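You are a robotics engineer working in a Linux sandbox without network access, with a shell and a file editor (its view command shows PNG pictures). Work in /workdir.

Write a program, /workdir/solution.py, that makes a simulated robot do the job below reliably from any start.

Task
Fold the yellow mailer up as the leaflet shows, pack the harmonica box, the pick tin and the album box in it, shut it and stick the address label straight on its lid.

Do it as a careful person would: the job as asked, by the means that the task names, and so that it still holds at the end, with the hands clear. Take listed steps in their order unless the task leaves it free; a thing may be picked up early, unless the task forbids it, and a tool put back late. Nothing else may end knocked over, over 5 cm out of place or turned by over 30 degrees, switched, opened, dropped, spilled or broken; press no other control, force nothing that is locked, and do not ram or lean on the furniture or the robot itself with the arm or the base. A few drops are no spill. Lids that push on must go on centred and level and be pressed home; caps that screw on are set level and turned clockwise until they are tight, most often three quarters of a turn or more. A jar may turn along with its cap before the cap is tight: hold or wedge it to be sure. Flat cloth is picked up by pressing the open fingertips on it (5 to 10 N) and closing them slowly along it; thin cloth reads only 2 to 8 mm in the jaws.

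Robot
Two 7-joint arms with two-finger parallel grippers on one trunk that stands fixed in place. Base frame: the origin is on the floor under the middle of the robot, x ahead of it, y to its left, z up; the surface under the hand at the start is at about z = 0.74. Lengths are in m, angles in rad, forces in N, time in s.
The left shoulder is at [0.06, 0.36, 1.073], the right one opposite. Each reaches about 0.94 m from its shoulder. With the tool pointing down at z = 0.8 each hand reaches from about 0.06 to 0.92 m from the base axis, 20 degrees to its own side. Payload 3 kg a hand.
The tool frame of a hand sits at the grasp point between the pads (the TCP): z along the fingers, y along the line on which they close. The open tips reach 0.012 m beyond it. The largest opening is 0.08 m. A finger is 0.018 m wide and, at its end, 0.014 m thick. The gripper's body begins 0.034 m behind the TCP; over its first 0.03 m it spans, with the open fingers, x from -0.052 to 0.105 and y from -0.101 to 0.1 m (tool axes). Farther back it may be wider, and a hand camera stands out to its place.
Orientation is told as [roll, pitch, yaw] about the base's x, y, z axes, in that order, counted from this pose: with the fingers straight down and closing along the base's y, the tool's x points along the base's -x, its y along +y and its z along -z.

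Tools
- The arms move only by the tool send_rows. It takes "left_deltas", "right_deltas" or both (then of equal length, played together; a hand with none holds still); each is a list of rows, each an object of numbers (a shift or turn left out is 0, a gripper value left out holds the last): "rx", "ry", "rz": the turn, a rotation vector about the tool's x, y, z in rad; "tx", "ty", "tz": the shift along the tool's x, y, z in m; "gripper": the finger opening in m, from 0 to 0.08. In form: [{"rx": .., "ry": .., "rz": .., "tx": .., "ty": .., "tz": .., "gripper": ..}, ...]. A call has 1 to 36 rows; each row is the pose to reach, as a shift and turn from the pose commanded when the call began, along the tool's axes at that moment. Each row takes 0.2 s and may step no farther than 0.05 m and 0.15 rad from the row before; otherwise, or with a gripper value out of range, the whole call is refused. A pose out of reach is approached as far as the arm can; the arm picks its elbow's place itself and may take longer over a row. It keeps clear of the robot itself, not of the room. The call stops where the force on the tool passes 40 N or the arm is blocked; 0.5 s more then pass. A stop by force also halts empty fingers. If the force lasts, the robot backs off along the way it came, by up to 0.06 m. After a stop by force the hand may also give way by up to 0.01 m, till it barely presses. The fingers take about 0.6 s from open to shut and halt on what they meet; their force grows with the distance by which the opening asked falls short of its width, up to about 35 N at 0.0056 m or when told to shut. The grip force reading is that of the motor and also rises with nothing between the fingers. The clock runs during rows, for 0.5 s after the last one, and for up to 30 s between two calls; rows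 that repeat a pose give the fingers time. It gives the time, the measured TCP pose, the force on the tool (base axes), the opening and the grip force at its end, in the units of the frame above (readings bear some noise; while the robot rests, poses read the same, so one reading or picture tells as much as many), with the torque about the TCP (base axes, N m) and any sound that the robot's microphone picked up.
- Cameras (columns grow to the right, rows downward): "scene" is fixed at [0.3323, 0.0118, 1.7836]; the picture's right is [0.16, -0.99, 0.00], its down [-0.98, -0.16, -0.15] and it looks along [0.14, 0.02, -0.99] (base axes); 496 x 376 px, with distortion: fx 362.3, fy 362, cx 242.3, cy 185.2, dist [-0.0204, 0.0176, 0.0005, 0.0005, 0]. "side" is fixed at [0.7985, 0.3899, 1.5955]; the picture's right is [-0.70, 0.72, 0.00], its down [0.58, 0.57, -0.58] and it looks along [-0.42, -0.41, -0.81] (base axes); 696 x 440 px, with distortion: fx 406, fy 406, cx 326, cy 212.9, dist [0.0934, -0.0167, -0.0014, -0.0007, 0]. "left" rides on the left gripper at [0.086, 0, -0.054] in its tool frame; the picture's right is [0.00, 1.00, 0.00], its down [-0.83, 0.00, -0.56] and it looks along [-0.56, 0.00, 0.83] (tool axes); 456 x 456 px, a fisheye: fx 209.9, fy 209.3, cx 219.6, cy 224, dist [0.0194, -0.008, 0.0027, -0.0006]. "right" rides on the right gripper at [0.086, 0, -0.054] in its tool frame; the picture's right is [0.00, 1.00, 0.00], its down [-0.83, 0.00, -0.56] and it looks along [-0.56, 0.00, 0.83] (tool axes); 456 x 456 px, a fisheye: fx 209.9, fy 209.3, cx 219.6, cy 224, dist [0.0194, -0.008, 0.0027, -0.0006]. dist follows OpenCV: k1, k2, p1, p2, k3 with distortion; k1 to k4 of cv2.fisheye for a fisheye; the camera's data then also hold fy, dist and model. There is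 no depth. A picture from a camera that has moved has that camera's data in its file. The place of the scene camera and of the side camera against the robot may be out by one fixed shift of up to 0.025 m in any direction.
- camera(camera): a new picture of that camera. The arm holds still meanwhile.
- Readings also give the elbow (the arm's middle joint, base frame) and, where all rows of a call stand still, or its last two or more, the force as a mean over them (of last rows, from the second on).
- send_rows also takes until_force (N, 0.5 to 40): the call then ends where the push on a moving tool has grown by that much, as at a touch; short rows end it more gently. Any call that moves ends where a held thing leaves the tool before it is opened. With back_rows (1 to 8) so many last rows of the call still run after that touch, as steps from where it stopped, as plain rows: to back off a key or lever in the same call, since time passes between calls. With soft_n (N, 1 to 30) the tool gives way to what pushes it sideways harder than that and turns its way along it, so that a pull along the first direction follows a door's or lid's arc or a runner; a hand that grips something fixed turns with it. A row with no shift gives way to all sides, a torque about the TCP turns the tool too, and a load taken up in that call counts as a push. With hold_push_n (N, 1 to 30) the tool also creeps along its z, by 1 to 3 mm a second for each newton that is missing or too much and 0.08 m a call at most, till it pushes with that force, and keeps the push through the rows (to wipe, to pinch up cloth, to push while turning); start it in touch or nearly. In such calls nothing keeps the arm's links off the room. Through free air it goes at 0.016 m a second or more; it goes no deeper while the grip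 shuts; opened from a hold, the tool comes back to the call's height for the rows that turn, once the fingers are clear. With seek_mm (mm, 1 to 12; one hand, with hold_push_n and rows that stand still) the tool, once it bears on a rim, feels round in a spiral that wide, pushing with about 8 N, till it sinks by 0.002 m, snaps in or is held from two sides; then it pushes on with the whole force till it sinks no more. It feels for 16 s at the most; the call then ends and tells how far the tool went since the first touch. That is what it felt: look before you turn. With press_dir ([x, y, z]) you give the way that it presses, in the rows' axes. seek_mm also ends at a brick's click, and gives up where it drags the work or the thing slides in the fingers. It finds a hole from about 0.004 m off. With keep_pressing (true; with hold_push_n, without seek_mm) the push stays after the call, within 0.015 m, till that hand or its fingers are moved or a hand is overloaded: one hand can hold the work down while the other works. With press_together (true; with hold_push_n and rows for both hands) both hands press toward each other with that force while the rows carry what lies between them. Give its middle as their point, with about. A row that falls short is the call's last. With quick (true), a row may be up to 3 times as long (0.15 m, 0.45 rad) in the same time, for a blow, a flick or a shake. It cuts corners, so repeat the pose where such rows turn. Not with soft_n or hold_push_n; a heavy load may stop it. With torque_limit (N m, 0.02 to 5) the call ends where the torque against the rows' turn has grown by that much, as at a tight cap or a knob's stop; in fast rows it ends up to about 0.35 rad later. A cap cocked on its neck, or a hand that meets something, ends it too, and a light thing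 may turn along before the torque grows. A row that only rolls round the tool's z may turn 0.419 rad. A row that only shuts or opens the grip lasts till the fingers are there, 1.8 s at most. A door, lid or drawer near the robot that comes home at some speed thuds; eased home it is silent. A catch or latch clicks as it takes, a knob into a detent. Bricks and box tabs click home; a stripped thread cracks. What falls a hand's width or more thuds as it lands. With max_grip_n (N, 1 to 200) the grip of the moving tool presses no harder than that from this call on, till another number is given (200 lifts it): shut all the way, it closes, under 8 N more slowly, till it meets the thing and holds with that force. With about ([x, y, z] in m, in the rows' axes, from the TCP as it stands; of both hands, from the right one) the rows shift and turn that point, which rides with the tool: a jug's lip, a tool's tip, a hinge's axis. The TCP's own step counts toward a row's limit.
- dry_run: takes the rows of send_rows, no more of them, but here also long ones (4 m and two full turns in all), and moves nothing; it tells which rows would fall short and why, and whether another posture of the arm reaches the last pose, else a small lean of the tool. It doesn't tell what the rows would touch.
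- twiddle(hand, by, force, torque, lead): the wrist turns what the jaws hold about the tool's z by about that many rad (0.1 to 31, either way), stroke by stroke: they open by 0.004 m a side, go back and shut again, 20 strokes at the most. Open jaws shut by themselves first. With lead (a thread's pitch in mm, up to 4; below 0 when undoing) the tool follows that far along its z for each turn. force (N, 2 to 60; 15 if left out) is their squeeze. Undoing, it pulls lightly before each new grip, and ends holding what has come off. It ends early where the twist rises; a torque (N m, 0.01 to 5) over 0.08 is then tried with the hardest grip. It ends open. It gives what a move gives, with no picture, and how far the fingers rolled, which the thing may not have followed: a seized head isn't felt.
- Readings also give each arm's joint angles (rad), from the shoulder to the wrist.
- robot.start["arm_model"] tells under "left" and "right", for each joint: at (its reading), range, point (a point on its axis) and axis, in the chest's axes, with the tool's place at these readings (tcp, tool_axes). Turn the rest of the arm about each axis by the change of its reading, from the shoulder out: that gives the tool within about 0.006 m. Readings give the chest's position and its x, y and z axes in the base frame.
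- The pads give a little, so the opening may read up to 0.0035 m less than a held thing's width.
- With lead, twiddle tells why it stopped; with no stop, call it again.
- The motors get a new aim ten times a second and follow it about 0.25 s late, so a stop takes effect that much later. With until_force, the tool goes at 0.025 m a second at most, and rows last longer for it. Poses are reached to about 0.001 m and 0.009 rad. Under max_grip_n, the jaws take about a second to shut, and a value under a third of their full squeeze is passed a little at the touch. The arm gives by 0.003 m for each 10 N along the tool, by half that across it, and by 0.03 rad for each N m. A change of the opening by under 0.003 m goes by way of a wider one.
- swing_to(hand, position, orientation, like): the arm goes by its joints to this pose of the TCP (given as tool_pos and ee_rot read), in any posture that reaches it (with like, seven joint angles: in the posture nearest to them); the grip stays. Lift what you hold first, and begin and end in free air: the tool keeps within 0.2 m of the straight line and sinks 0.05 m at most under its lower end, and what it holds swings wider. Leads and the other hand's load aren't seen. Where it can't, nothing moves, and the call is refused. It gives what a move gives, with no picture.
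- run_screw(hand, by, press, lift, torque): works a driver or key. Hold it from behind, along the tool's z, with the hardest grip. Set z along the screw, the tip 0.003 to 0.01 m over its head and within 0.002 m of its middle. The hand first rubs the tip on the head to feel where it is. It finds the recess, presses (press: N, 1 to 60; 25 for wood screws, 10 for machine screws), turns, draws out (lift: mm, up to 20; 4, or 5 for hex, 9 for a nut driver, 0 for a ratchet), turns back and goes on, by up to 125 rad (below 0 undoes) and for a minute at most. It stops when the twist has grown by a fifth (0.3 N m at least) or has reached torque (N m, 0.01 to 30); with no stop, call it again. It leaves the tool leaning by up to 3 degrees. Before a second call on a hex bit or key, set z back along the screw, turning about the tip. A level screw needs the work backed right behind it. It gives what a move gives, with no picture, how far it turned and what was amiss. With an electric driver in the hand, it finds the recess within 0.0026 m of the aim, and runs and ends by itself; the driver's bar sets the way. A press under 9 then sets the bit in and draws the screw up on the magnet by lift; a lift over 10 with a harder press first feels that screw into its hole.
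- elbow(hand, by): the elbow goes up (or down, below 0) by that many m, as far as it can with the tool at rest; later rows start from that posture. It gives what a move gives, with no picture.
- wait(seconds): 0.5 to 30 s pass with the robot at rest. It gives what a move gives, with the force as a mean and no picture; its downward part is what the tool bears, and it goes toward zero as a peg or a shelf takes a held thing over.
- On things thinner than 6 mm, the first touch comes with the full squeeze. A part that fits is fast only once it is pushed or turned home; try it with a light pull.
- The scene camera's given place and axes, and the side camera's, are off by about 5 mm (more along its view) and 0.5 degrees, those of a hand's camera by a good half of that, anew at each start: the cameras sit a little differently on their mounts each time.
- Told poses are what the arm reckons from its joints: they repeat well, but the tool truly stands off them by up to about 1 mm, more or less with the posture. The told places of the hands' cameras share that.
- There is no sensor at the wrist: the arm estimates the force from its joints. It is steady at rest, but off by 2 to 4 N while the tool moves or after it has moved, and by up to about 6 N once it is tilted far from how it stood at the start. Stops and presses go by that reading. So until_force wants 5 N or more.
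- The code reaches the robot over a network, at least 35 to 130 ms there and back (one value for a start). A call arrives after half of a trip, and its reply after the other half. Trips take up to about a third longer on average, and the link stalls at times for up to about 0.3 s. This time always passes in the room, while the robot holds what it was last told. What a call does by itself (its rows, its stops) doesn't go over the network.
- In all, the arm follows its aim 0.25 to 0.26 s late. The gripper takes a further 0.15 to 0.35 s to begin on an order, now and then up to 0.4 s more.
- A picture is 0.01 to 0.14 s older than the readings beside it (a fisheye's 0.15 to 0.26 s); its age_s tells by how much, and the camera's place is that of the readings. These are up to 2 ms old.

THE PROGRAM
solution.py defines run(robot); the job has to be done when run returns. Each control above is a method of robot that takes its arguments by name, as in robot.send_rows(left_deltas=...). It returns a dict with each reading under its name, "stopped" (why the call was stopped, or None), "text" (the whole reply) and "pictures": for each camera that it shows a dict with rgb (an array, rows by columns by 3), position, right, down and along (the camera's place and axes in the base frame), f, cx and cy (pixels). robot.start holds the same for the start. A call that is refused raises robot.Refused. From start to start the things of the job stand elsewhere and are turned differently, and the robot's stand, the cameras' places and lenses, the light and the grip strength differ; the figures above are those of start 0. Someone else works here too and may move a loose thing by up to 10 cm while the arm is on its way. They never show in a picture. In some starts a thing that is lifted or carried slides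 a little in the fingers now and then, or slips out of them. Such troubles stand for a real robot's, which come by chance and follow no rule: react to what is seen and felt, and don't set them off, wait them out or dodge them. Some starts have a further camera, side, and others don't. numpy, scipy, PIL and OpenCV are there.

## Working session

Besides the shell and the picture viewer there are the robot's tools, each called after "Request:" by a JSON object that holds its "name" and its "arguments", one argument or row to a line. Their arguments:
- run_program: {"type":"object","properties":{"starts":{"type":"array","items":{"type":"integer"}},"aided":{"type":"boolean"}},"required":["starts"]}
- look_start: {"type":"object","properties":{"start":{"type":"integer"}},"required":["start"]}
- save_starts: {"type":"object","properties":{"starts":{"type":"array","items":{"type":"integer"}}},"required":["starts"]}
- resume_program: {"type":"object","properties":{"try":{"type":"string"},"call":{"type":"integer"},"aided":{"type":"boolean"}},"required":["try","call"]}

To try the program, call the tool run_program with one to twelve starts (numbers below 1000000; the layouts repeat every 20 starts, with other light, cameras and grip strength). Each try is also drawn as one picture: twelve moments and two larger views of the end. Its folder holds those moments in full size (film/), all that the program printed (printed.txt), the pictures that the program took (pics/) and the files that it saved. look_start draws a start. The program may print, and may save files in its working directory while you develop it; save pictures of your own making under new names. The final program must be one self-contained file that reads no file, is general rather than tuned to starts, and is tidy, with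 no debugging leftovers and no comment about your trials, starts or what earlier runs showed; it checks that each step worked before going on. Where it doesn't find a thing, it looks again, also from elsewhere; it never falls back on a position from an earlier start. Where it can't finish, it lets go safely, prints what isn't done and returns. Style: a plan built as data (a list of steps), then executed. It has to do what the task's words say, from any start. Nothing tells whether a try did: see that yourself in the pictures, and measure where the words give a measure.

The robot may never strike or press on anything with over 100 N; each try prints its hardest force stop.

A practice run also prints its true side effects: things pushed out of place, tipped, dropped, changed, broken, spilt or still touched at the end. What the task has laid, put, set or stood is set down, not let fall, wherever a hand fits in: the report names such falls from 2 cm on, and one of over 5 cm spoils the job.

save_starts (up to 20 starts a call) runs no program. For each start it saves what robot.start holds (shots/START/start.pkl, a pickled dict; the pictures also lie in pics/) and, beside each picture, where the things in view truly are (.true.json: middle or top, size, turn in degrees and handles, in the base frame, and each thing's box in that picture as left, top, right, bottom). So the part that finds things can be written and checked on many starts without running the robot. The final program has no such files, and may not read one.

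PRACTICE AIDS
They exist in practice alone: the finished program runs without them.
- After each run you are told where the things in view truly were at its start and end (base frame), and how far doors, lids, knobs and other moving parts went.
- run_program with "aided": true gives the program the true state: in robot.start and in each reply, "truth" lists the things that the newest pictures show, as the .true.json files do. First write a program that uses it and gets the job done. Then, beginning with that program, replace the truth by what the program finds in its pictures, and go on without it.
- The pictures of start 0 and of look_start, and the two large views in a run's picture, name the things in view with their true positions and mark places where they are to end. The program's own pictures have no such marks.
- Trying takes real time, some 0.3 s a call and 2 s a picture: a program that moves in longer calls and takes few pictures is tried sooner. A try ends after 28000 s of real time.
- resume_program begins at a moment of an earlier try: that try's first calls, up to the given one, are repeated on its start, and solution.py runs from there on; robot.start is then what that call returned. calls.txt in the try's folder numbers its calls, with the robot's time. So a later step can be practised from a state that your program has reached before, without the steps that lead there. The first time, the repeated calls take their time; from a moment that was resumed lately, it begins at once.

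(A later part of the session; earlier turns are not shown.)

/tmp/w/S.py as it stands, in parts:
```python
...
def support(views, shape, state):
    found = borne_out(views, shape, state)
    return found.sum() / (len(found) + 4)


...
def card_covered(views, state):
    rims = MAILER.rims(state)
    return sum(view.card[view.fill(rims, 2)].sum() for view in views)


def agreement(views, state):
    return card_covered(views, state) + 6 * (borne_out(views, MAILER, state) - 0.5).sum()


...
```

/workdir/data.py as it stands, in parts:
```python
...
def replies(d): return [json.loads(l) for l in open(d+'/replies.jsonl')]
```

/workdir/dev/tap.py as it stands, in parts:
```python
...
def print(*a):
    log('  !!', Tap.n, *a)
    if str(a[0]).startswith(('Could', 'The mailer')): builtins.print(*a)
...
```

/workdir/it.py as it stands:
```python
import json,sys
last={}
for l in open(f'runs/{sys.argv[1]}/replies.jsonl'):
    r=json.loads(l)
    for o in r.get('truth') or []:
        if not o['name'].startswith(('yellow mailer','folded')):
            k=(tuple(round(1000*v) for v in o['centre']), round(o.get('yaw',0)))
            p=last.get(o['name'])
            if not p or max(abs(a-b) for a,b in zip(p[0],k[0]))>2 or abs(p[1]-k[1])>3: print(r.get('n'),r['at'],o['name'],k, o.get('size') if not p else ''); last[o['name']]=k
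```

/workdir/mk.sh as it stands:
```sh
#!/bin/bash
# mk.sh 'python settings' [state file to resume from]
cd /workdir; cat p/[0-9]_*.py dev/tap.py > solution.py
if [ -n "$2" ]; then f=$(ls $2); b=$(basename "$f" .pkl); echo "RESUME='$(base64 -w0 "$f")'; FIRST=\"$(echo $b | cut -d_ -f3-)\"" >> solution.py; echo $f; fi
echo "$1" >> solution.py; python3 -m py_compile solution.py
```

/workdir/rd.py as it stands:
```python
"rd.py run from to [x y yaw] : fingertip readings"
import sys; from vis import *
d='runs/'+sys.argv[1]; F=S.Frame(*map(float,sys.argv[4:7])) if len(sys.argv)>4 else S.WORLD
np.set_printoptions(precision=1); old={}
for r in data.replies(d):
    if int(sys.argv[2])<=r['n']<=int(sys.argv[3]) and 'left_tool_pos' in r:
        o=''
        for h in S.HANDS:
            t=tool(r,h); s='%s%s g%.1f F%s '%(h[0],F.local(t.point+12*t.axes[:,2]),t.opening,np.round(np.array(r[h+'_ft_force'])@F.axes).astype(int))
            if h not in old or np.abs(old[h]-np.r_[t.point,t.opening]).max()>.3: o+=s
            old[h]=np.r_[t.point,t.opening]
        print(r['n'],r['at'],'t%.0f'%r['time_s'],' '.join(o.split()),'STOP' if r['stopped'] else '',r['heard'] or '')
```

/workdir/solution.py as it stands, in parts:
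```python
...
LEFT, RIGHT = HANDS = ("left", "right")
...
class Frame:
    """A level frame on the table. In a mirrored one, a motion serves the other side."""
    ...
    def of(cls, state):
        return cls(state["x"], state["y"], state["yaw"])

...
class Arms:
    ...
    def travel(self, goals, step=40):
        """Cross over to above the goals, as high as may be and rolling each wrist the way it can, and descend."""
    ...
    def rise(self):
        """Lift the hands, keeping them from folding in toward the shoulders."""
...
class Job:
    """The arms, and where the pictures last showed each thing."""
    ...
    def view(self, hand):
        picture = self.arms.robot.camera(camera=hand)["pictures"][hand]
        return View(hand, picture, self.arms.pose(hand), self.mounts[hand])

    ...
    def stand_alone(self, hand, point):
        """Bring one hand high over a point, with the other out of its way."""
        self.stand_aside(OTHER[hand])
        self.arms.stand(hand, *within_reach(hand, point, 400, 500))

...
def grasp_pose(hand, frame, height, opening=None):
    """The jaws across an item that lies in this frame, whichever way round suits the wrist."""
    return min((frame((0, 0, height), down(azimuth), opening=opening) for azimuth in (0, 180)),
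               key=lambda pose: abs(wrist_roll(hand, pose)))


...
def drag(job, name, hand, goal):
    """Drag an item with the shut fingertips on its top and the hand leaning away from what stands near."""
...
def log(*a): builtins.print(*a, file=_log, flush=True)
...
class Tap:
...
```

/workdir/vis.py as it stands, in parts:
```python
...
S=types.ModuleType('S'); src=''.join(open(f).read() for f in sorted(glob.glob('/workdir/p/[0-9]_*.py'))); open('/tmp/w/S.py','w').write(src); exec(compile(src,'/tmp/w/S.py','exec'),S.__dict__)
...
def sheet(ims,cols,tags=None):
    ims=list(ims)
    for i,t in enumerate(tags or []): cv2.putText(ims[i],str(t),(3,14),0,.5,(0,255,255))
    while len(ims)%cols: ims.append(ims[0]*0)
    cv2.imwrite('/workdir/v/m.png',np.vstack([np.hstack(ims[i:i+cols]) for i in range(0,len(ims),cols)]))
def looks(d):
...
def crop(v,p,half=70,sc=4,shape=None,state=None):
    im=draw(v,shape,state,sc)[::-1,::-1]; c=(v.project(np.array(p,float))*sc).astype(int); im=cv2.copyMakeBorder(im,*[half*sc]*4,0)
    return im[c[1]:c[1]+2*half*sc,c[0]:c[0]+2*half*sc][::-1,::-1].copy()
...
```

Request:
{"name": "resume_program", "arguments": {
  "try": "047_start700",
  "call": 346,
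  "aided": true
}}

```text
start 700: the program ran to its end; ended at 920 s after 34 calls; force stops 0; side effects: none; picture: runs/048_start700/film.png
truly, at the start (base frame, m): yellow mailer middle [0.486, 0.079, 0.742], turned 138.0 degrees; harmonica box middle [0.305, -0.247, 0.75], turned 3.0 degrees; yellow mailer inside top [0.483, 0.076, 0.743], turned 138.0 degrees; pick tin middle [0.629, -0.18, 0.748], turned 91.0 degrees; album box middle [0.439, -0.325, 0.748], turned 93.0 degrees; address label middle [0.527, 0.345, 0.815], turned -90.0 degrees; yellow mailer front wall middle [0.548, 0.147, 0.742], turned to -0.0 degrees (shut 90.0, open 0.0); yellow mailer right front ear middle [0.465, 0.22, 0.742], turned to -0.0 degrees (shut 90.0, open 0.0); yellow mailer right outer wall middle [0.394, 0.162, 0.742], turned to 0.0 degrees (shut 90.0, open 0.0); yellow mailer right wall top middle [0.365, 0.188, 0.742], turned to -0.0 degrees (shut 90.0, open 0.0); yellow mailer left front ear middle [0.628, 0.072, 0.742], turned to -0.0 degrees (shut 90.0, open 0.0); label feeder middle [0.566, 0.345, 0.777], turned -90.0 degrees; yellow mailer back wall middle [0.424, 0.011, 0.742], turned to -0.0 degrees (shut 90.0, open 0.0); yellow mailer left outer wall middle [0.578, -0.004, 0.742], turned to 0.0 degrees (shut 90.0, open 0.0); yellow mailer right back ear middle [0.344, 0.086, 0.742], turned to -0.0 degrees (shut 90.0, open 0.0); yellow mailer right inner wall middle [0.337, 0.214, 0.742], turned to -0.0 degrees (shut 90.0, open 0.0)
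truly, at the end (base frame, m): yellow mailer middle [0.46, -0.124, 0.741], turned -89.0 degrees; harmonica box middle [0.671, -0.341, 0.75], turned 0.0 degrees; yellow mailer inside top [0.464, -0.124, 0.743], turned -89.0 degrees; pick tin middle [0.461, -0.149, 0.751], turned -179.0 degrees; album box middle [0.293, 0.277, 0.748], turned 45.0 degrees; address label middle [0.527, 0.345, 0.815], turned -90.0 degrees; yellow mailer left lid wing middle [0.546, -0.049, 0.867], turned to 97.3 degrees (shut 90.0, open 0.0); yellow mailer right lid wing middle [0.549, -0.196, 0.867], turned to 97.2 degrees (shut 90.0, open 0.0); yellow mailer left wall top middle [0.458, -0.039, 0.813], turned to 87.5 degrees (shut 90.0, open 0.0); yellow mailer right wall top middle [0.461, -0.209, 0.813], turned to 89.1 degrees (shut 90.0, open 0.0); yellow mailer tuck flap middle [0.607, -0.122, 0.912], turned to 52.2 degrees (shut 90.0, open 0.0); yellow mailer right outer wall middle [0.461, -0.213, 0.777], turned to 89.6 degrees (shut 90.0, open 0.0); yellow mailer left outer wall middle [0.458, -0.036, 0.777], turned to 89.6 degrees (shut 90.0, open 0.0); yellow mailer left inner wall middle [0.458, -0.043, 0.778], turned to 92.0 degrees (shut 90.0, open 0.0); yellow mailer right inner wall middle [0.461, -0.206, 0.778], turned to 90.3 degrees (shut 90.0, open 0.0); yellow mailer right front ear middle [0.431, -0.21, 0.775], turned to 89.5 degrees (shut 90.0, open 0.0)
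truly, parts that move: yellow mailer front wall turns from 90 (shut) to 0 (open) degrees: -0 at the start, -0 to 156.5 on the way, 90.9 at the end; yellow mailer right front ear turns from 90 (shut) to 0 (open) degrees: -0 at the start, -57.8 to 158.8 on the way, 89.5 at the end; yellow mailer right outer wall turns from 90 (shut) to 0 (open) degrees: 0 at the start, -1 to 90.4 on the way, 89.6 at the end; yellow mailer right wall top turns from 90 (shut) to 0 (open) degrees: -0 at the start, -0.8 to 89.7 on the way, 89.1 at the end; yellow mailer left front ear turns from 90 (shut) to 0 (open) degrees: -0 at the start, -57.8 to 159.6 on the way, 89.5 at the end; yellow mailer back wall turns from 90 (shut) to 0 (open) degrees: -0 at the start, -0 to 140.2 on the way, 86.4 at the end; yellow mailer left outer wall turns from 90 (shut) to 0 (open) degrees: 0 at the start, 0 to 90.4 on the way, 89.6 at the end; yellow mailer right back ear turns from 90 (shut) to 0 (open) degrees: -0 at the start, -8.2 to 142.4 on the way, 89.5 at the end
```

```bash
cd /workdir && cat runs/048_start700/log.txt; python3 rd.py 048_start700 4 26; python3 it.py 048_start700
./mk.sh 'USE_TRUTH=False' runs/047_start700/state_346_pack_the_pick_tin.pkl; cat >> solution.py <<'E'
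def run(robot):
    job = Job(Tap(robot))
    def where(n):
        t = Tap.T[n]; return np.array(t['centre'][:2]) * 1000, t['yaw'], t['centre'][2]
    for name, hand, shifts in (("album box", LEFT, [(60, -60), (-40, -40)]), ("harmonica box", RIGHT, [(-90, 0), (0, 40), (0, -40)])):
        for s in shifts:
            job.arms.rise(); job.stand_alone(hand, Frame.of(job.items[name]).origin)
            p, yaw, _ = where(name); job.items[name].update(x=p[0], y=p[1], yaw=yaw)
            place = Frame.of(job.items[name])
            if name != "album box": s = {(-90, 0): (0, 40), (0, 40): (0, -40), (0, -40): (30, 30)}[s]
            job.arms.travel({hand: grasp_pose(hand, place, 85, 75)})
            try: drag(job, name, hand, Frame(p[0] + s[0], p[1] + s[1], yaw))
            except Setback as e: log('SB', e)
            job.view(hand); q, y2, z = where(name)
            log(name, s, q - p, y2 - yaw, z)
E
```

```text
  look 6 x=460 y=-124 yaw=-89 flap=52 lo=90 lt=88 li=92 lw=97 ro=90 rt=89 ri=90 rfe=90 rw=97 | sup 0.88 rfe+4
== 6 pack the pick tin t=860
    14 set_down:679 F 2 1 stopped in row 8 (left hand): the force on the tool changed by as much as was asked; the commanded pose now li  
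  look 34 front=91 back=86 lid=-48 lfe=90 lbe=90 rbe=90 | sup 0.88 lfe+5 lbe-4 rfe+4 rbe-5
end 34 cpu 4
4 watch:865 t861 l[440.1 56.2 320.4] g0.0 F[ 3 -2 1] r[ 439.9 -303.7 319.9] g0.0 F[-2 0 1]  
7 stand_aside:852 t863 l[439.9 55.8 320.3] g0.0 F[3 0 1] r[ 379.8 -360.6 320. ] g0.0 F[0 1 0]  
8 stand_aside:852 t865 r[ 159.8 -630.5 319.8] g0.0 F[0 0 1]  
9 stand_alone:857 t867 l[460. 365.9 320. ] g0.0 F[ 2 -2 2]  
10 pick_up:1408 t872 l[455.7 365.4 85.2] g75.0 F[1 0 2]  
11 pick_up:1409 t873 l[455.7 365.3 84.7] g75.0 F[ 1 -1 2]  
13 drag:1394 t878 l[464.1 361.4 27.8] g0.0 F[ 3 -2 2]  
14 set_down:679 t881 l[463.7 361.5 18.7] g0.0 F[2 0 2] STOP 
15 drag:1398 t886 l[382.9 314.2 44.8] g0.0 F[ 2 0 -1]  
16 pick_up:1408 t889 l[376.6 316. 84.1] g75.0 F[2 1 0]  
17 pick_up:1409 t890   
19 pick_up:1423 t892 l[385.9 321. 30.1] g58.0 F[1 0 1]  
20 pick_up:1424 t894 l[386.1 321.8 9.2] g58.0 F[2 0 2]  
21 pick_up:1425 t895 l[386.1 321.8 9.1] g43.1 F[2 0 2]  
22 pick_up:1427 t896 l[386.3 321.5 44.5] g43.1 F[ 2 0 -1]  
23 pack:1496 t900 l[440.1 105.9 44.3] g43.1 F[3 0 0]  
24 pack:1498 t904 l[ 461.6 -149.3 104.4] g43.1 F[ 3 -2 0]  
25 pack:1501 t906 l[ 461.9 -149.3 29.1] g43.1 F[2 0 2]  
26 pack:1502 t908 l[ 462. -149.3 29.2] g50.2 F[2 0 2]  
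1 __init__:575 harmonica box ((671, -341, 750), 0) [0.106, 0.032, 0.02]
1 __init__:575 pick tin ((457, 364, 748), 60) [0.058, 0.044, 0.016]
1 __init__:575 album box ((293, 277, 748), 45) [0.085, 0.04, 0.016]
1 __init__:575 address label ((527, 345, 815), -90) [0.062, 0.088, 0.0]
9 stand_alone:857 label feeder ((566, 345, 777), -90) [0.12, 0.118, 0.075]
15 drag:1398 pick tin ((387, 322, 748), 60) 
22 pick_up:1427 pick tin ((387, 322, 783), 60) 
23 pack:1496 pick tin ((439, 106, 783), -179) 
24 pack:1498 pick tin ((461, -149, 843), -179) 
25 pack:1501 pick tin ((461, -149, 768), -179) 
26 pack:1502 pick tin ((461, -149, 751), -179) 
runs/047_start700/state_346_pack_the_pick_tin.pkl
```

Request:
{"name": "resume_program", "arguments": {
  "try": "047_start700",
  "call": 346,
  "aided": true
}}

```text
start 700: the program crashed; ended at 873 s after 10 calls; force stops 0; side effects: none; picture: runs/049_start700/film.png
truly, at the start (base frame, m): yellow mailer middle [0.486, 0.079, 0.742], turned 138.0 degrees; harmonica box middle [0.305, -0.247, 0.75], turned 3.0 degrees; yellow mailer inside top [0.483, 0.076, 0.743], turned 138.0 degrees; pick tin middle [0.629, -0.18, 0.748], turned 91.0 degrees; album box middle [0.439, -0.325, 0.748], turned 93.0 degrees; address label middle [0.527, 0.345, 0.815], turned -90.0 degrees; yellow mailer front wall middle [0.548, 0.147, 0.742], turned to -0.0 degrees (shut 90.0, open 0.0); yellow mailer right front ear middle [0.465, 0.22, 0.742], turned to -0.0 degrees (shut 90.0, open 0.0); yellow mailer right outer wall middle [0.394, 0.162, 0.742], turned to 0.0 degrees (shut 90.0, open 0.0); yellow mailer right wall top middle [0.365, 0.188, 0.742], turned to -0.0 degrees (shut 90.0, open 0.0); yellow mailer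 left front ear middle [0.628, 0.072, 0.742], turned to -0.0 degrees (shut 90.0, open 0.0); label feeder middle [0.566, 0.345, 0.777], turned -90.0 degrees; yellow mailer back wall middle [0.424, 0.011, 0.742], turned to -0.0 degrees (shut 90.0, open 0.0); yellow mailer left outer wall middle [0.578, -0.004, 0.742], turned to 0.0 degrees (shut 90.0, open 0.0); yellow mailer right back ear middle [0.344, 0.086, 0.742], turned to -0.0 degrees (shut 90.0, open 0.0); yellow mailer right inner wall middle [0.337, 0.214, 0.742], turned to -0.0 degrees (shut 90.0, open 0.0)
truly, at the end (base frame, m): yellow mailer middle [0.46, -0.124, 0.741], turned -89.0 degrees; harmonica box middle [0.671, -0.341, 0.75], turned 0.0 degrees; yellow mailer inside top [0.464, -0.124, 0.743], turned -89.0 degrees; pick tin middle [0.457, 0.364, 0.748], turned 60.0 degrees; album box middle [0.293, 0.277, 0.748], turned 45.0 degrees; address label middle [0.527, 0.345, 0.815], turned -90.0 degrees; folded blue t-shirt middle [0.4, 0.51, 0.771], turned -89.0 degrees; folded blue t-shirt middle [0.41, 0.514, 0.75], turned -91.0 degrees; label feeder middle [0.566, 0.345, 0.777], turned -90.0 degrees; yellow mailer left wall top middle [0.458, -0.039, 0.813], turned to 87.5 degrees (shut 90.0, open 0.0); yellow mailer left outer wall middle [0.458, -0.036, 0.777], turned to 89.6 degrees (shut 90.0, open 0.0); yellow mailer left inner wall middle [0.458, -0.043, 0.778], turned to 92.0 degrees (shut 90.0, open 0.0); yellow mailer left lid wing middle [0.546, -0.049, 0.867], turned to 97.3 degrees (shut 90.0, open 0.0); yellow mailer front wall middle [0.404, -0.125, 0.777], turned to 90.9 degrees (shut 90.0, open 0.0)
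truly, parts that move: yellow mailer front wall turns from 90 (shut) to 0 (open) degrees: -0 at the start, -0 to 90.9 on the way, 90.9 at the end; yellow mailer right front ear turns from 90 (shut) to 0 (open) degrees: -0 at the start, -0 to -0 on the way, -0 at the end; yellow mailer right outer wall turns from 90 (shut) to 0 (open) degrees: 0 at the start, 0 to 89.6 on the way, 89.6 at the end; yellow mailer right wall top turns from 90 (shut) to 0 (open) degrees: -0 at the start, -0 to 89.1 on the way, 89.1 at the end; yellow mailer left front ear turns from 90 (shut) to 0 (open) degrees: -0 at the start, -0 to -0 on the way, -0 at the end; yellow mailer back wall turns from 90 (shut) to 0 (open) degrees: -0 at the start, -0 to 86.4 on the way, 86.4 at the end; yellow mailer left outer wall turns from 90 (shut) to 0 (open) degrees: 0 at the start, 0 to 89.6 on the way, 89.6 at the end; yellow mailer right back ear turns from 90 (shut) to 0 (open) degrees: -0 at the start, -0 to -0 on the way, -0 at the end
Traceback (most recent call last):
  File "solution.py", line 1839, in run
    job.arms.travel({hand: grasp_pose(hand, place, 85, 75)})
    ~~~~~~~~~~~~~~~^^^^^^^^^^^^^^^^^^^^^^^^^^^^^^^^^^^^^^^^^
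  File "solution.py", line 650, in travel
    self.move(paths, step)
    ~~~~~~~~~^^^^^^^^^^^^^
  File "solution.py", line 629, in move
    self.play(rows + rows[-1:] * hold, **options)
    ~~~~~~~~~^^^^^^^^^^^^^^^^^^^^^^^^^^^^^^^^^^^^
  File "solution.py", line 622, in play
    need(harmless, stopped or "a pose was out of reach")
    ~~~~^^^^^^^^^^^^^^^^^^^^^^^^^^^^^^^^^^^^^^^^^^^^^^^^
  File "solution.py", line 29, in need
    raise Setback(trouble)
<run_path>.Setback: a pose was out of reach
```

```bash
cd /workdir && cat runs/049_start700/log.txt; cat runs/047_start712/log.txt | sed -n '/pack the pick/,$p' | cut -c1-220; python3 it.py 047_start712 | tail -32
```

```text
  look 6 x=460 y=-124 yaw=-89 lid=-48 flap=52 lo=90 lt=88 li=92 lw=97 ro=90 rt=89 ri=90 rw=97 | sup 0.88 
    10 run:1839 F 2 1   ['left hand out of reach, approached as far as the arm can: row 22 (row 22: joint 2, 4 at its end (1 is at the shoulder); short by 0.01 m and 0.0 rad)']
== 351 pack the pick tin t=892
  look 373  | sup 0.87 lfe+6 lbe-5 rfe+4 rbe-5
== 373 pack the album box t=941
    385 pack:1475 F 1 1 stopped in row 10 (left hand): the held thing left the tool; the commanded pose is now the measured one  
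  !! 385 pack the album box: stopped in row 10 (left hand): the held thing left the tool; the commanded pose is now the measured one
  look 393  | sup 0.87 lfe+6 lbe-5 rfe+4 rbe-5
== 393 make room to reach the album box t=974
  look 410 x=461 y=-126 | sup 0.88 lfe+6 lbe-6 rfe+4 rbe-5
== 410 pack the album box t=1004
  look 432  | sup 0.88 lfe+6 lbe-5 rfe+4 rbe-5
== 432 pack the harmonica box t=1038
  look 454 y=-134 | sup 0.88 lfe+6 lbe-6 rfe+4 rbe-5
== 454 bring the mailer to where its lid can be t=1075
  look 471 x=472 y=-40 yaw=180 | sup 0.86 lfe+6 lbe-6 rbe-6
== 471 raise the lid t=1111
  look 488 lid=-5 | sup 0.88 lfe+6 lbe-6 rbe-6
== 488 shut the lid t=1157
  look 505 y=-35 back=88 lid=94 flap=85 rw=89 | sup 0.80 lid+33 flap-35 lfe+6 lbe-6 rbe-6 rw+8
== 505 shut the lid t=1204
    506 shut_lid:1311 F 2 2 stopped in row 22 (left hand): the force on the tool passed its limit at 42 N (the readings are from after the  
  !! 506 shut the lid: stopped in row 22 (left hand): the force on the tool passed its limit at 42 N (the readings are from after the stop); the commanded pose is now the measured one
  look 514  | sup 0.87 lfe+6 lbe-6 rbe-6 rw+8
== 514 lay the label on the lid t=1226
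  look 548  | sup 0.88 lfe+6 lbe-6 rbe-6 rw+8
== 548 press the label down t=1304
  look 564  | sup 0.88 lfe+6 lbe-6 rbe-5 rw+8
  !! 564 The mailer is folded, packed, shut and labelled.
end 564 cpu 66
423 pack:1478 album box ((462, -100, 767), 178) 
424 pack:1479 album box ((462, -100, 751), 178) 
439 pick_up:1400 harmonica box ((535, 246, 750), 165) 
442 pick_up:1404 harmonica box ((535, 247, 783), 164) 
443 pack:1473 harmonica box ((454, 52, 783), 87) 
444 pack:1475 harmonica box ((444, -177, 843), 87) 
444 pack:1475 pick tin ((461, -160, 751), 178) 
444 pack:1475 album box ((462, -108, 751), 178) 
445 pack:1478 harmonica box ((454, -174, 804), 80) 
446 pack:1479 harmonica box ((459, -160, 769), 89) 
446 pack:1479 album box ((460, -87, 751), 180) 
461 carry_mailer:1106 harmonica box ((446, -40, 772), 0) 
461 carry_mailer:1106 pick tin ((445, -41, 754), 89) 
461 carry_mailer:1106 album box ((519, -38, 754), 91) 
462 carry_mailer:1107 harmonica box ((446, -40, 769), 0) 
462 carry_mailer:1107 pick tin ((445, -41, 751), 89) 
462 carry_mailer:1107 album box ((519, -38, 751), 91) 
494 shut_lid:1316 harmonica box ((445, -40, 774), -1) 
495 shut_lid:1318 harmonica box ((449, -44, 769), -9) 
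495 shut_lid:1318 pick tin ((449, -36, 751), 88) 
496 shut_lid:1319 harmonica box ((449, -40, 769), -8) 
496 shut_lid:1319 pick tin ((449, -33, 751), 88) 
496 shut_lid:1319 album box ((519, -33, 751), 90) 
524 peel_label:1530 address label ((606, 348, 827), -102) 
525 peel_label:1532 address label ((603, 348, 828), -103) 
526 peel_label:1535 address label ((607, 347, 867), -103) 
527 peel_label:1538 address label ((617, 356, 950), 168) 
528 lay_label:1563 address label ((448, 64, 1030), 180) 
531 lay_label:1565 address label ((446, -26, 857), 178) 
534 lay_label:1577 address label ((450, -32, 857), 179) 
537 lay_label:1578 address label ((450, -38, 825), 179) 
541 lay_label:1582 address label ((450, -32, 813), 179) 
```

```bash
cd /workdir && python3 rd.py 047_start712 432 447; python3 it.py 047_start712 | grep harmon; python3 - <<'E'
import json
for l in open('/workdir/runs/047_start712/replies.jsonl'):
    r=json.loads(l)
    if r['call']=='camera' and (430<r['n']<447 or 500<r['n']<507): print(r['n'],r['time_s'],r['shown'])
E
ls runs/047_start712/pics/*.png | sed 's/.*\///' | tr '\n' ' ' | tail -c 700; cat vis.py | head -40
```

```text
433 stand_aside:839 t1041 l[440.4 53.3 320.2] g0.0 F[ 0 -2 -1] r[ 379.8 -359.7 320.4] g0.0 F[ 2 1 -2]  
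434 stand_aside:839 t1042 r[ 159.9 -629.4 320. ] g0.0 F[1 0 0]  
435 stand_alone:844 t1044 l[484.3 260.9 320.4] g0.0 F[ 2 -1 -1] r[ 160.2 -629. 320.1] g0.0 F[ 1 0 -1]  
436 pick_up:1385 t1046 l[484.1 259.5 85.2] g74.6 F[ 2 -1 -1] r[ 159.5 -629.4 320. ] g0.0 F[ 0 0 -1]  
437 pick_up:1386 t1047 l[484.3 259.9 85.1] g74.6 F[ 2 -1 0] r[ 159.9 -629.4 320. ] g0.0 F[ 0 0 -2]  
439 pick_up:1400 t1049 l[485.4 260.8 34.1] g45.5 F[ 2 -2 0]  
440 pick_up:1401 t1050 l[485.4 261. 12.2] g45.5 F[ 1 -3 0]  
441 pick_up:1402 t1052 l[485.1 261. 12.3] g31.4 F[ 1 -3 0]  
442 pick_up:1404 t1053 l[485.1 261.3 44.8] g31.4 F[ 1 -1 -2]  
443 pack:1473 t1056 l[457.4 105.1 45.2] g31.4 F[ 0 -1 0]  
444 pack:1475 t1060 l[ 446.8 -124.3 105.2] g31.4 F[1 0 0]  
445 pack:1478 t1062 l[ 462. -124.6 40.9] g31.4 F[ 1 -1 3]  
446 pack:1479 t1064 l[ 462.2 -125.2 40.1] g38.3 F[ 1 -1 0]  
447 pack:1480 t1066 l[ 443.3 -124.3 119.7] g38.3 F[0 0 0]  
1 __init__:575 harmonica box ((280, -198, 750), 88) [0.106, 0.032, 0.02]
40 pick_up:1404 harmonica box ((280, -198, 791), 88) 
41 clear_the_way:1435 harmonica box ((484, 260, 792), 165) 
42 clear_the_way:1437 harmonica box ((484, 260, 761), 165) 
43 set_down:679 harmonica box ((484, 260, 752), 165) 
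439 pick_up:1400 harmonica box ((535, 246, 750), 165) 
442 pick_up:1404 harmonica box ((535, 247, 783), 164) 
443 pack:1473 harmonica box ((454, 52, 783), 87) 
444 pack:1475 harmonica box ((444, -177, 843), 87) 
445 pack:1478 harmonica box ((454, -174, 804), 80) 
446 pack:1479 harmonica box ((459, -160, 769), 89) 
461 carry_mailer:1106 harmonica box ((446, -40, 772), 0) 
462 carry_mailer:1107 harmonica box ((446, -40, 769), 0) 
494 shut_lid:1316 harmonica box ((445, -40, 774), -1) 
495 shut_lid:1318 harmonica box ((449, -44, 769), -9) 
496 shut_lid:1319 harmonica box ((449, -40, 769), -8) 
4_right.png 174_left.png 175_right.png 190_left.png 191_right.png 206_left.png 207_right.png 225_left.png 226_right.png 248_left.png 249_right.png 271_left.png 272_right.png 313_left.png 314_right.png 347_left.png 348_right.png 364_left.png 365_right.png 381_left.png 382_right.png 402_left.png 403_right.png 410_right.png 426_left.png 427_right.png 433_left.png 446_left.png 447_right.png 464_left.png 465_right.png 471_left.png 486_left.png 487_right.png 494_left.png 509_left.png 510_right.png 527_left.png 528_right.png 544_left.png 545_right.png 562_left.png 563_right.png 572_left.png 573_right.png 579_left.png 592_right.png 595_right.png 607_left.png 608_right.png 623_left.png 624_right.png "offline access to the program parts + recorded pictures"
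import glob,sys,types,numpy as np,cv2,json,os
sys.path.insert(0,'/workdir'); import data
S=types.ModuleType('S'); src=''.join(open(f).read() for f in sorted(glob.glob('/workdir/p/[0-9]_*.py'))); open('/tmp/w/S.py','w').write(src); exec(compile(src,'/tmp/w/S.py','exec'),S.__dict__)
np.set_printoptions(precision=2,suppress=True,linewidth=200)
def tool(r,h): return S.Pose(np.array(r[h+'_tool_pos'])*1000-S.TABLE,S.Rotation.from_euler('xyz',r[h+'_ee_rot']).as_matrix()@S.down(180),r[h+'_gripper_width']*1000)
def views(d,mounts=None):
    F=data.files(d); V=[]; last=None; k=0
    for r in data.replies(d):
        if 'left_tool_pos' in r: last=r
        elif 'taken' in r and last:
            f=F[k]; k+=1; h=f[:-4].split('_')[-1]
            if h in S.HANDS:
                v=S.View(h,data.load(f),tool(last,h),mounts[h] if mounts else np.zeros(6)); v.file=f; v.truth={t['name']:t for t in r.get('truth',[])}; V.append(v)
    return V
def true(t): return dict(x=t['centre'][0]*1000,y=t['centre'][1]*1000,yaw=t['yaw'])
def diff(a,b,p=360): return np.array([a['x']-b['x'],a['y']-b['y'],S.wrap(a['yaw']-b['yaw'],p)])
def draw(v,shape=None,state=None,sc=2,gain=1.4):
    im=cv2.resize(np.clip(v.lens['rgb'][:,:,::-1]*gain*(0.5+0.5*v.valid[...,None]),0,255).astype(np.uint8),None,fx=sc,fy=sc,interpolation=cv2.INTER_CUBIC)
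    if shape:
        m=S.match_edges(v,shape,state,2.5); rim=np.vstack(shape.rims(state)); e=S.misses(m,rim)
        for p,ok in zip(v.project(rim[m.index]+m.offset),(abs(e)<1.5)&(m.strength>.5)): cv2.circle(im,tuple(np.round(((p+.5)*sc-.5)*16).astype(int)),20,(255,255,0) if ok else (255,0,255),-1,shift=4)
    return im[::-1,::-1].copy()
def sheet(ims,cols,tags=None):
    ims=list(ims)
    for i,t in enumerate(tags or []): cv2.putText(ims[i],str(t),(3,14),0,.5,(0,255,255))
    while len(ims)%cols: ims.append(ims[0]*0)
    cv2.imwrite('/workdir/v/m.png',np.vstack([np.hstack(ims[i:i+cols]) for i in range(0,len(ims),cols)]))
def looks(d):
    "recorded looks of a run with their views"
    R={r['n']:r for r in data.replies(d)}; F=data.files(d); k=0; last=None; P={}
    for n,r in R.items():
        if 'left_tool_pos' in r: last=r
        for h in r['shown']: P[n]=(h,F[k],last); k+=1
    L=[json.loads(l) for l in open(d+'/looks.jsonl')]
    for l in L: l['views']=(lambda l=l:[S.View(P[n][0],data.load(P[n][1]),tool(P[n][2],P[n][0]),np.array(l['mounts'][P[n][0]])) for n in P if l['n0']<n<=l['n'] and P[n][0] in S.HANDS])
    return {l['n']:l for l in L}
def crop(v,p,half=70,sc=4,shape=None,state=None):
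    im=draw(v,shape,state,sc)[::-1,::-1]; c=(v.project(np.array(p,float))*sc).astype(int); im=cv2.copyMakeBorder(im,*[half*sc]*4,0)
    return im[c[1]:c[1]+2*half*sc,c[0]:c[0]+2*half*sc][::-1,::-1].copy()Traceback (most recent call last):
  File "<stdin>", line 4, in <module>
KeyError: 'time_s'
```

```bash
cd /workdir && cat p/2_see.py
```

```text
# ---------------------------------------------------------------- seeing

CELL = 4
MAP_CORNER = np.array([40.0, -720.0])
MAP = np.stack(np.mgrid[:240, :360], -1) * CELL + MAP_CORNER


class View:
    """A picture of a hand camera. Its mount is a small shift and turn that corrects the told place."""

    def __init__(self, hand, picture, tool, mount):
        self.hand, self.lens = hand, picture
        self.told_eye = 1000 * np.array(picture["position"]) - TABLE
        self.told_axes = np.array([picture[key] for key in ("right", "down", "along")]).T
        self.set_mount(mount)
        self.rgb = cv2.GaussianBlur(np.asarray(picture["rgb"], np.float32), (0, 0), 0.8)
        self.valid = self.unhidden(tool)
        self.colours = self.classify()
        paleness = 200 * (self.rgb[..., 2] + 3) / (self.rgb[..., 1] + 12)
        self.cuts = cv2.morphologyEx(paleness, cv2.MORPH_TOPHAT, np.ones((5, 5)))
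        self.card = (1.3 * self.colours["yellow"] - 0.7 * self.colours["table"] - 0.3 * self.valid)[::2, ::2]

    def set_mount(self, mount):
        self.eye = self.told_eye + self.told_axes @ mount[:3]
        self.axes = self.told_axes @ Rotation.from_rotvec(np.radians(mount[3:])).as_matrix()

    def spread(self, angle):
        return angle * np.polyval([*self.lens["dist"][::-1], 1], angle ** 2)

    def unhidden(self, tool):
        """The pixels inside the lens's circle that the camera's own hand leaves free."""
        rows, columns = np.indices(self.rgb.shape[:2])
        x, y = (columns - self.lens["cx"]) / self.lens["f"], (rows - self.lens["cy"]) / self.lens["fy"]
        radius, angles = np.hypot(x, y) + 1e-9, np.linspace(0, 1.7, 50)
        angle = np.interp(radius, self.spread(angles), angles)
        rays = np.dstack([x, y, radius / np.tan(angle)]) @ self.axes.T @ tool.axes
        eye = (self.eye - tool.point) @ tool.axes
        free = radius * self.lens["f"] < 0.49 * len(rows)
        for plane in (21, 10, 0, -10):
            hits = eye + rays * (plane - eye[0]) / np.minimum(rays[..., :1], -1e-6)
            out, depth = np.abs(hits[..., 1]) - tool.opening / 2, hits[..., 2]
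            finger = (depth < 15) & (out > -3) & (out < np.clip(13 - 0.9 * depth, 18, 36))
            free &= (depth > -30) if plane > 10 else ~finger
        return free

    def classify(self):
        """Masks of the colours, told apart by hue after the cast seen on the table is taken out."""
        red, green, blue = np.moveaxis(np.log(cv2.GaussianBlur(self.rgb, (0, 0), 0.8) + 4), -1, 0)
        a, b = red - green, green - blue
        plain = self.valid & (np.abs(a) < 0.14) & (np.abs(b - 0.25) < 0.25)
        plain = plain if plain.any() else self.valid
        a -= np.clip(np.median(a[plain]), -0.07, 0.07)
        b -= np.clip(np.median(b[plain]) - 0.2, -0.1, 0.1)
        light = blue - np.median(blue[plain])
        masks = {"yellow": (b > 0.8) & (a > 0.1) & (a < 0.25 + 0.16 * b),
                 "orange": (b > 0.5) & (a > 0.3 + 0.16 * b) & (a < 0.3 + 0.5 * b),
                 "red": (a > 0.27 + 0.7 * b) & (b > 0.1 - 0.5 * a) & (b > -0.12),
                 "purple": (a > 0.12) & (b < np.maximum(0.06 - 0.5 * a, -0.15)),
                 "table": (a > -0.13) & (a < 0.02 + 0.3 * b) & (np.abs(b - 0.37) < 0.33) & (np.abs(light + 0.1) < 0.7),
                 "white": np.clip(3 * light - 0.3, 0, 1) * (np.abs(a - 0.12) < 0.13) * (np.abs(b - 0.25) < 0.25),
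                 "dark": np.clip(-2 * light, 0, 1) * (np.abs(a) < 0.2) * (b > -0.15)}
        return {name: mask * self.valid for name, mask in masks.items()}

    def project(self, points):
        x, y, z = np.moveaxis((points - self.eye) @ self.axes, -1, 0)
        radius = np.hypot(x, y) + 1e-9
        scale = self.spread(np.minimum(np.arctan2(radius, z), 1.7)) / radius
        return np.stack([self.lens["cx"] + self.lens["f"] * x * scale,
                         self.lens["cy"] + self.lens["fy"] * y * scale], -1)

    @staticmethod
    def sample(image, pixels):
        return cv2.remap(np.asarray(image, np.float32), np.float32(pixels), None, cv2.INTER_LINEAR)

    def fill(self, outlines, shrink=1):
        mask = np.zeros(self.rgb[::shrink, ::shrink, 0].shape, np.uint8)
        for outline in outlines:
            pixels = np.round(self.project(outline) * 16 / shrink).astype(np.int32)
            cv2.fillPoly(mask, [pixels], 1, shift=4)
        return mask > 0


def from_above(views, colour, height):
    """A map of the share of the views that see this colour on a level plane."""
    points = np.dstack([MAP, np.full(MAP.shape[:2], height)])
    seen, coloured = 0, 0
    for view in views:
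        pixels = view.project(points)
        seen += view.sample(view.valid, pixels)
        coloured += view.sample(view.colours[colour], pixels)
    return coloured / np.maximum(seen, 1)


def stencil(outlines, yaw, radius):
    """Outlines turned by yaw and drawn to the map's scale about its middle cell."""
    cells = int(radius / CELL)
    image = np.zeros((2 * cells + 1,) * 2, np.uint8)
    for outline in outlines:
        corners = np.array(outline, float)[:, :2] @ rz(yaw)[:2, :2].T / CELL + cells
        cv2.fillPoly(image, [np.round(corners[:, ::-1] * 16).astype(np.int32)], 1, shift=4)
    return image.astype(np.float32)


def correlate(image, kernel):
    return cv2.filter2D(image.astype(np.float32), -1, kernel, borderType=cv2.BORDER_CONSTANT)


def match_outline(share, shape, yaws, allowed=1, count=3):
    """The few distinct places where a flat shape best covers a colour that ends around it."""
    outlines = [plate.corners for plate in shape.plates.values()]
    radius = np.linalg.norm(np.vstack(outlines), axis=1).max() + 30
    scores, found = [], []
    for yaw in yaws:
        inside = stencil(outlines, yaw, radius)
        around = cv2.dilate(inside, np.ones((9, 9))) - inside
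        scores.append(correlate(share, inside / inside.sum() - around / around.sum()) * allowed)
    scores = np.array(scores)
    while len(found) < count and scores.max() > 0.2:
        turn, row, column = np.unravel_index(scores.argmax(), scores.shape)
        x, y = MAP[row, column]
        found.append({"x": x, "y": y, "yaw": float(yaws[turn])})
        scores[:, np.linalg.norm(MAP - (x, y), axis=2) < 11] = 0
    return found


Match = namedtuple("Match", "view index offset normal pixel strength")


def match_edges(view, shape, state, reach):
    """Look up to reach pixels across each visible edge for where the colour ends or the card's cut shows."""
    shows, offset, across, cut = shape.edges(state, view.eye)
    points = np.vstack(shape.rims(state)) + offset
    pixel = view.project(points)
    normal = view.project(points + np.cross(points - view.eye, across) * 1e-3) - pixel
    normal = normal[:, ::-1] * (1, -1) / (np.linalg.norm(normal, axis=1, keepdims=True) + 1e-9)
    shifts = np.arange(-reach - 1.5, reach + 1.6, 0.5)
    line = pixel[:, None] + shifts[:, None] * normal[:, None]
    index = np.flatnonzero(shows & (view.sample(view.valid, line).min(1) > 0.99))
    profile = shape.tint(view.sample(view.rgb, line))
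    drop = np.where(cut[:, None], view.sample(view.cuts, line)[:, 2:-2], profile[:, :-4] - profile[:, 4:])[index]
    shifts = shifts[3:-3]
    peaks = np.where((drop[:, 1:-1] >= drop[:, :-2]) & (drop[:, 1:-1] > drop[:, 2:]), drop[:, 1:-1], 0)
    best = (peaks * np.exp(-0.5 * (shifts / reach) ** 2)).argmax(1)
    rows = np.arange(len(index))
    before, at, after = (drop[rows, best + k] for k in range(3))
    shift = shifts[best] + np.clip(0.25 * (after - before) / np.maximum(2 * at - before - after, 1e-3), -0.5, 0.5)
    strength = np.clip((peaks[rows, best] - 4) / 6, 0, 1)
    return Match(view, index, offset[index], normal[index], pixel[index] + shift[:, None] * normal[index], strength)


def misses(match, rim):
    return ((match.view.project(rim[match.index] + match.offset) - match.pixel) * match.normal).sum(1)


def fit(views, shape, state, spread, reaches=(8, 4, 2.5), mounts=None):
    """Adjust the state's entries named in spread, and the mounts if given, till the edges agree."""
    names = list(spread)
    scale = np.r_[list(spread.values()), [3, 3, 3, 0.4, 0.4, 0.4] * len(mounts or ())]
    start = np.array([state.get(name, 0) for name in names])

    def apply(steps):
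        values = steps * scale
        if mounts:
            mounts.update(zip(list(mounts), values[len(names):].reshape(-1, 6)))
            for view in views:
                view.set_mount(mounts[view.hand])
        return {**state, **dict(zip(names, start + values[:len(names)]))}

    def errors(steps, matches, softness):
        rim = np.vstack(shape.rims(apply(steps)))
        error = np.concatenate([misses(match, rim) for match in matches]) / softness
        weight = np.concatenate([match.strength for match in matches]) * softness
        return np.r_[weight * np.sign(error) * np.sqrt(np.log1p(error ** 2)), steps]

    steps = np.zeros(len(scale))
    for reach in reaches:
        current = apply(steps)
        matches = [match_edges(view, shape, current, reach) for view in views]
        steps = least_squares(errors, steps, args=(matches, reach / 4), method="lm", ftol=1e-4).x
    return apply(steps)


def borne_out(views, shape, state):
    """For each point of the visible edges, how clearly the pictures show an edge there."""
    rim = np.vstack(shape.rims(state))
    matches = [match_edges(view, shape, state, 2.5) for view in views]
    return np.concatenate([match.strength * (np.abs(misses(match, rim)) < 1.5) for match in matches])


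def support(views, shape, state):
    found = borne_out(views, shape, state)
    return found.sum() / (len(found) + 4)


def find_table(views):
    """A map of the table top: the hull of the largest patch of its colour."""
    patches = cv2.morphologyEx(np.uint8(from_above(views, "table", 0) > 0.6), cv2.MORPH_OPEN, np.ones((7, 7)))
    joined = patches | cv2.dilate(np.uint8(from_above(views, "yellow", 0) > 0.5), np.ones((5, 5)))
    _, labels, stats, _ = cv2.connectedComponentsWithStats(joined)
    need(len(stats) > 1, "the table is not in sight")
    cells = np.argwhere((labels == 1 + stats[1:, cv2.CC_STAT_AREA].argmax()) & (patches > 0))
    return cv2.fillConvexPoly(np.zeros_like(patches), cv2.convexHull(np.int32(cells[:, ::-1])), 1)


def best_fit(views, shape, guesses, least=0.55):
    """The guess that the pictures bear out best once it is fitted, or None."""
    states = [fit(views, shape, guess, {"x": 15, "y": 15, "yaw": 10}) for guess in guesses]
    shares = [support(views, shape, state) for state in states]
    return states[np.argmax(shares)] if max(shares, default=0) > least else None


def find_blank(views, mounts):
    """The state of the mailer while it lies flat, or None. Its outline also trues up the cameras' mounts."""
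    for guess in match_outline(from_above(views, "yellow", 3), MAILER, range(0, 360, 6)):
        state = fit(views, MAILER, guess, {"x": 20, "y": 20, "yaw": 10}, (8, 4, 2.5, 2.5), mounts)
        if support(views, MAILER, state) > 0.75:
            return state
    return None


def card_covered(views, state):
    rims = MAILER.rims(state)
    return sum(view.card[view.fill(rims, 2)].sum() for view in views)


def agreement(views, state):
    return card_covered(views, state) + 6 * (borne_out(views, MAILER, state) - 0.5).sum()


def shift_onto_card(views, state):
    """Slide and turn the mailer's outline, in ever finer steps, to where it covers the card best."""
    for size in (48, 24, 12, 6, 3):
        while True:
            moves = [{**state, name: state[name] + sign * size * scale}
                     for name, scale in (("x", 1), ("y", 1), ("yaw", 0.4)) for sign in (1, -1)]
            best = max([state] + moves, key=partial(card_covered, views))
            if best is state:
                break
            state = best
    return state


def sweep_folds(views, state, names, score):
    """Set each of these folds to the angle that scores best, near ones preferred."""
    for name in names:
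        angles = sorted(np.r_[state.get(name, 0), -72:145:5], key=lambda angle: abs(angle - state.get(name, 0)))
        scores = [score(views, {**state, name: angle}) - rank for rank, angle in enumerate(angles)]
        state = {**state, name: angles[np.argmax(scores)]}
    return state


def track_mailer(views, guesses, loose, soft):
    """The mailer's state near one of the guesses, or None. Loose folds may be anywhere, soft ones a little off."""
    spread = {"x": 15, "y": 15, "yaw": 8, **dict.fromkeys(soft, 3), **dict.fromkeys(loose, 8)}
    states = []
    for guess in guesses:
        state = sweep_folds(views, shift_onto_card(views, guess), loose, card_covered)
        state = fit(views, MAILER, shift_onto_card(views, state), spread)
        states.append(fit(views, MAILER, sweep_folds(views, state, loose, agreement), spread, (4, 2.5)))
        if support(views, MAILER, states[-1]) > 0.85:
            return states[-1]
    best = max(states, key=partial(agreement, views))
    return best if support(views, MAILER, best) > 0.7 else None


def find_item(views, name, table, z=0):
    """The state of an item that lies flat at about this height, or None."""
    share = from_above(views, ITEMS[name].colour, z + ITEMS[name].height - 4)
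    share = cv2.morphologyEx(share, cv2.MORPH_CLOSE, np.ones((5, 5))) * cv2.dilate(table, np.ones((3, 3)))
    guesses = match_outline(share, SHAPES[name], range(0, 180, 10), cv2.erode(table, np.ones((5, 5))))
    return best_fit(views, SHAPES[name], [{**guess, "z": z} for guess in guesses], 0.45)


def find_label(views):
    """The label's state on its dark feeder, which juts it out toward the robot, or None."""
    white, dark = (from_above(views, colour, FEEDER_TOP) for colour in ("white", "dark"))
    white = cv2.morphologyEx(white, cv2.MORPH_CLOSE, np.ones((5, 5)))
    guesses = match_outline(white, LABEL, range(-180, 0, 8), cv2.blur(dark, (33, 33)) > 0.12, 5)
    return best_fit(views, LABEL, [{**guess, "z": FEEDER_TOP} for guess in guesses], 0.65)
```

```bash
cd /workdir && mkdir -p /tmp/w && python3 - <<'E'
from vis import *
L=looks('runs/047_start712'); l=L[505]; V=l['views']()
print(l['hoped'],l['soft']); 
for k in ('before','found','true'): print(k,{a:round(b) for a,b in l[k].items()})
t={**l['found'],**l['true']}
print('agree found',S.agreement(V,l['found']),S.card_covered(V,l['found']),S.support(V,S.MAILER,l['found']),'true',S.agreement(V,t),S.card_covered(V,t),S.support(V,S.MAILER,t))
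p=(t['x'],t['y'],50)
sheet([crop(v,p,65,3,S.MAILER,s) for v in V for s in (l['found'],t)],2)
E
grep -n "def shut_lid" -B22 -A42 p/6_fold.py
```

```text
{'lid': 92, 'flap': 88} ['back', 'flap', 'front', 'left back ear', 'left front ear', 'left wing', 'lid', 'right back ear', 'right front ear', 'right wing']
before {'x': 471, 'y': -41, 'yaw': 179, 'base': 0, 'front': 89, 'back': 86, 'lid': -6, 'flap': 50, 'left back ear': 84, 'right back ear': 83, 'left front ear': 95, 'right front ear': 93, 'left outer': 90, 'left top': 90, 'left inner': 90, 'right outer': 90, 'right top': 90, 'right inner': 90, 'left wing': 96, 'right wing': 98}
found {'x': 471, 'y': -36, 'yaw': 179, 'base': 0, 'front': 88, 'back': 89, 'lid': 128, 'flap': 50, 'left back ear': 84, 'right back ear': 83, 'left front ear': 95, 'right front ear': 93, 'left outer': 90, 'left top': 90, 'left inner': 90, 'right outer': 90, 'right top': 90, 'right inner': 90, 'left wing': 93, 'right wing': 98}
true {'x': 471, 'y': -35, 'yaw': 179, 'front': 90, 'back': 88, 'lid': 94, 'flap': 85, 'left outer': 90, 'left top': 87, 'left inner': 92, 'left front ear': 90, 'left back ear': 90, 'left wing': 96, 'right outer': 90, 'right top': 88, 'right inner': 91, 'right front ear': 90, 'right back ear': 90, 'right wing': 89}
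agree found 4013.4639404296877 3175.8 0.80377626 true 3932.5420532226562 3178.0 0.7996538
343-    leave_front_middle(arms, box)
344-
345-
346-LID_HINGE = BACK_HINGE + (0, 0, 71)
347-
348-
349-def raise_lid(job):
350-    """Push the lid upright from behind while the front wall is held."""
351-    arms, box = job.arms, job.box.mirror()
352-
353-    def behind(angle, height, tilt):
354-        return box(LID_HINGE + (0, 2, 0) + rx(angle) @ (0, 1.5, height), rx(-tilt) @ down(180), (0, -54, 12), 80)
355-
356-    take_front_middle(job)
357-    arms.travel({RIGHT: box((0, 260, 220), rx(-30) @ down(180))})
358-    arms.move({RIGHT: behind(-68, 122, 52)})
359-    arms.move({RIGHT: [behind(angle, 98, 62) for angle in (-55, -40, -25, -10, 3)]}, 6)
360-    arms.wait(4)
361-    arms.move({RIGHT: box((0, 190, 140), rx(-50) @ down(180))}, 8)
362-    leave_front_middle(arms, job.box)
363-
364-
365:def shut_lid(job):
366-    """Steer the flap in behind the front wall, with the other hand as a backstop, and press the lid down."""
367-    arms, box = job.arms, job.box.mirror()
368-
369-    def backstop(angle, low=17):
370-        """One finger on the back wall, the other on the lid."""
371-        c, s = cos_sin(angle)
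372-        along = np.sqrt(80 ** 2 - (low * s) ** 2) - low * c
373-        tilt = np.degrees(np.arctan2(along * c + low, along * s))
374-        return box(LID_HINGE + (0, 2, 1 - low), rx(-tilt) @ down(180), (0, 40, 12), 80)
375-
376-    def on_lid(angle):
377-        return box(LID_HINGE + rx(angle) @ (0, 1.5, 86), rx(-2) @ down(180), (0, -47, 12), 80)
378-
379-    def steer(lid, flap, tilt, along=38, off=0):
380-        corner = 8.5 * np.clip((90 + tilt - lid - flap) / 10, -1, 1)
381-        point = LID_HINGE + rx(lid) @ ((0, 0, 109.5) + rx(flap) @ (0, 1.5 + off, along + 8.5 + corner))
382-        return box(point, rx(tilt) @ down(-90), (corner, 0, 12), 50)
383-
384-    lid, flap = job.fold("lid"), job.fold("flap")
385-    arms.travel({RIGHT: box((0, 190, 140), rx(-50) @ down(180), opening=80), LEFT: steer(lid, flap, 0, 53, 22)})
386-    arms.move({RIGHT: box((0, 110, 70), rx(-58) @ down(180), (0, 40, 12))})
387-    arms.move({LEFT: [steer(lid, flap, 0), steer(10, 60, 0), steer(24, 72, 5), steer(34, 86, 15)]}, 6)
388-    arms.move({RIGHT: backstop(34)}, 6)
389-    arms.move({LEFT: [steer(40, 102, 25), steer(46, 116, 32)], RIGHT: [backstop(40), backstop(46)]}, 3)
390-    arms.move({LEFT: [steer(54, 116, 35), steer(60, 116, 35), steer(60, 114, 35, off=3)],
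391-               RIGHT: [backstop(54), backstop(61), backstop(70)]}, 3)
392-    arms.move({LEFT: [steer(60, 114, 35, 36, 28), box((0, -200, 170), down(-90))]}, 10)
393-    arms.move({RIGHT: [backstop(78, 14), on_lid(90)]}, 2)
394-    arms.move({RIGHT: on_lid(93)}, 1)
395-    arms.wait(SET_TIME + 1)
396-    arms.move({RIGHT: box((0, 15, 110), down(180))}, 5)
397-
```

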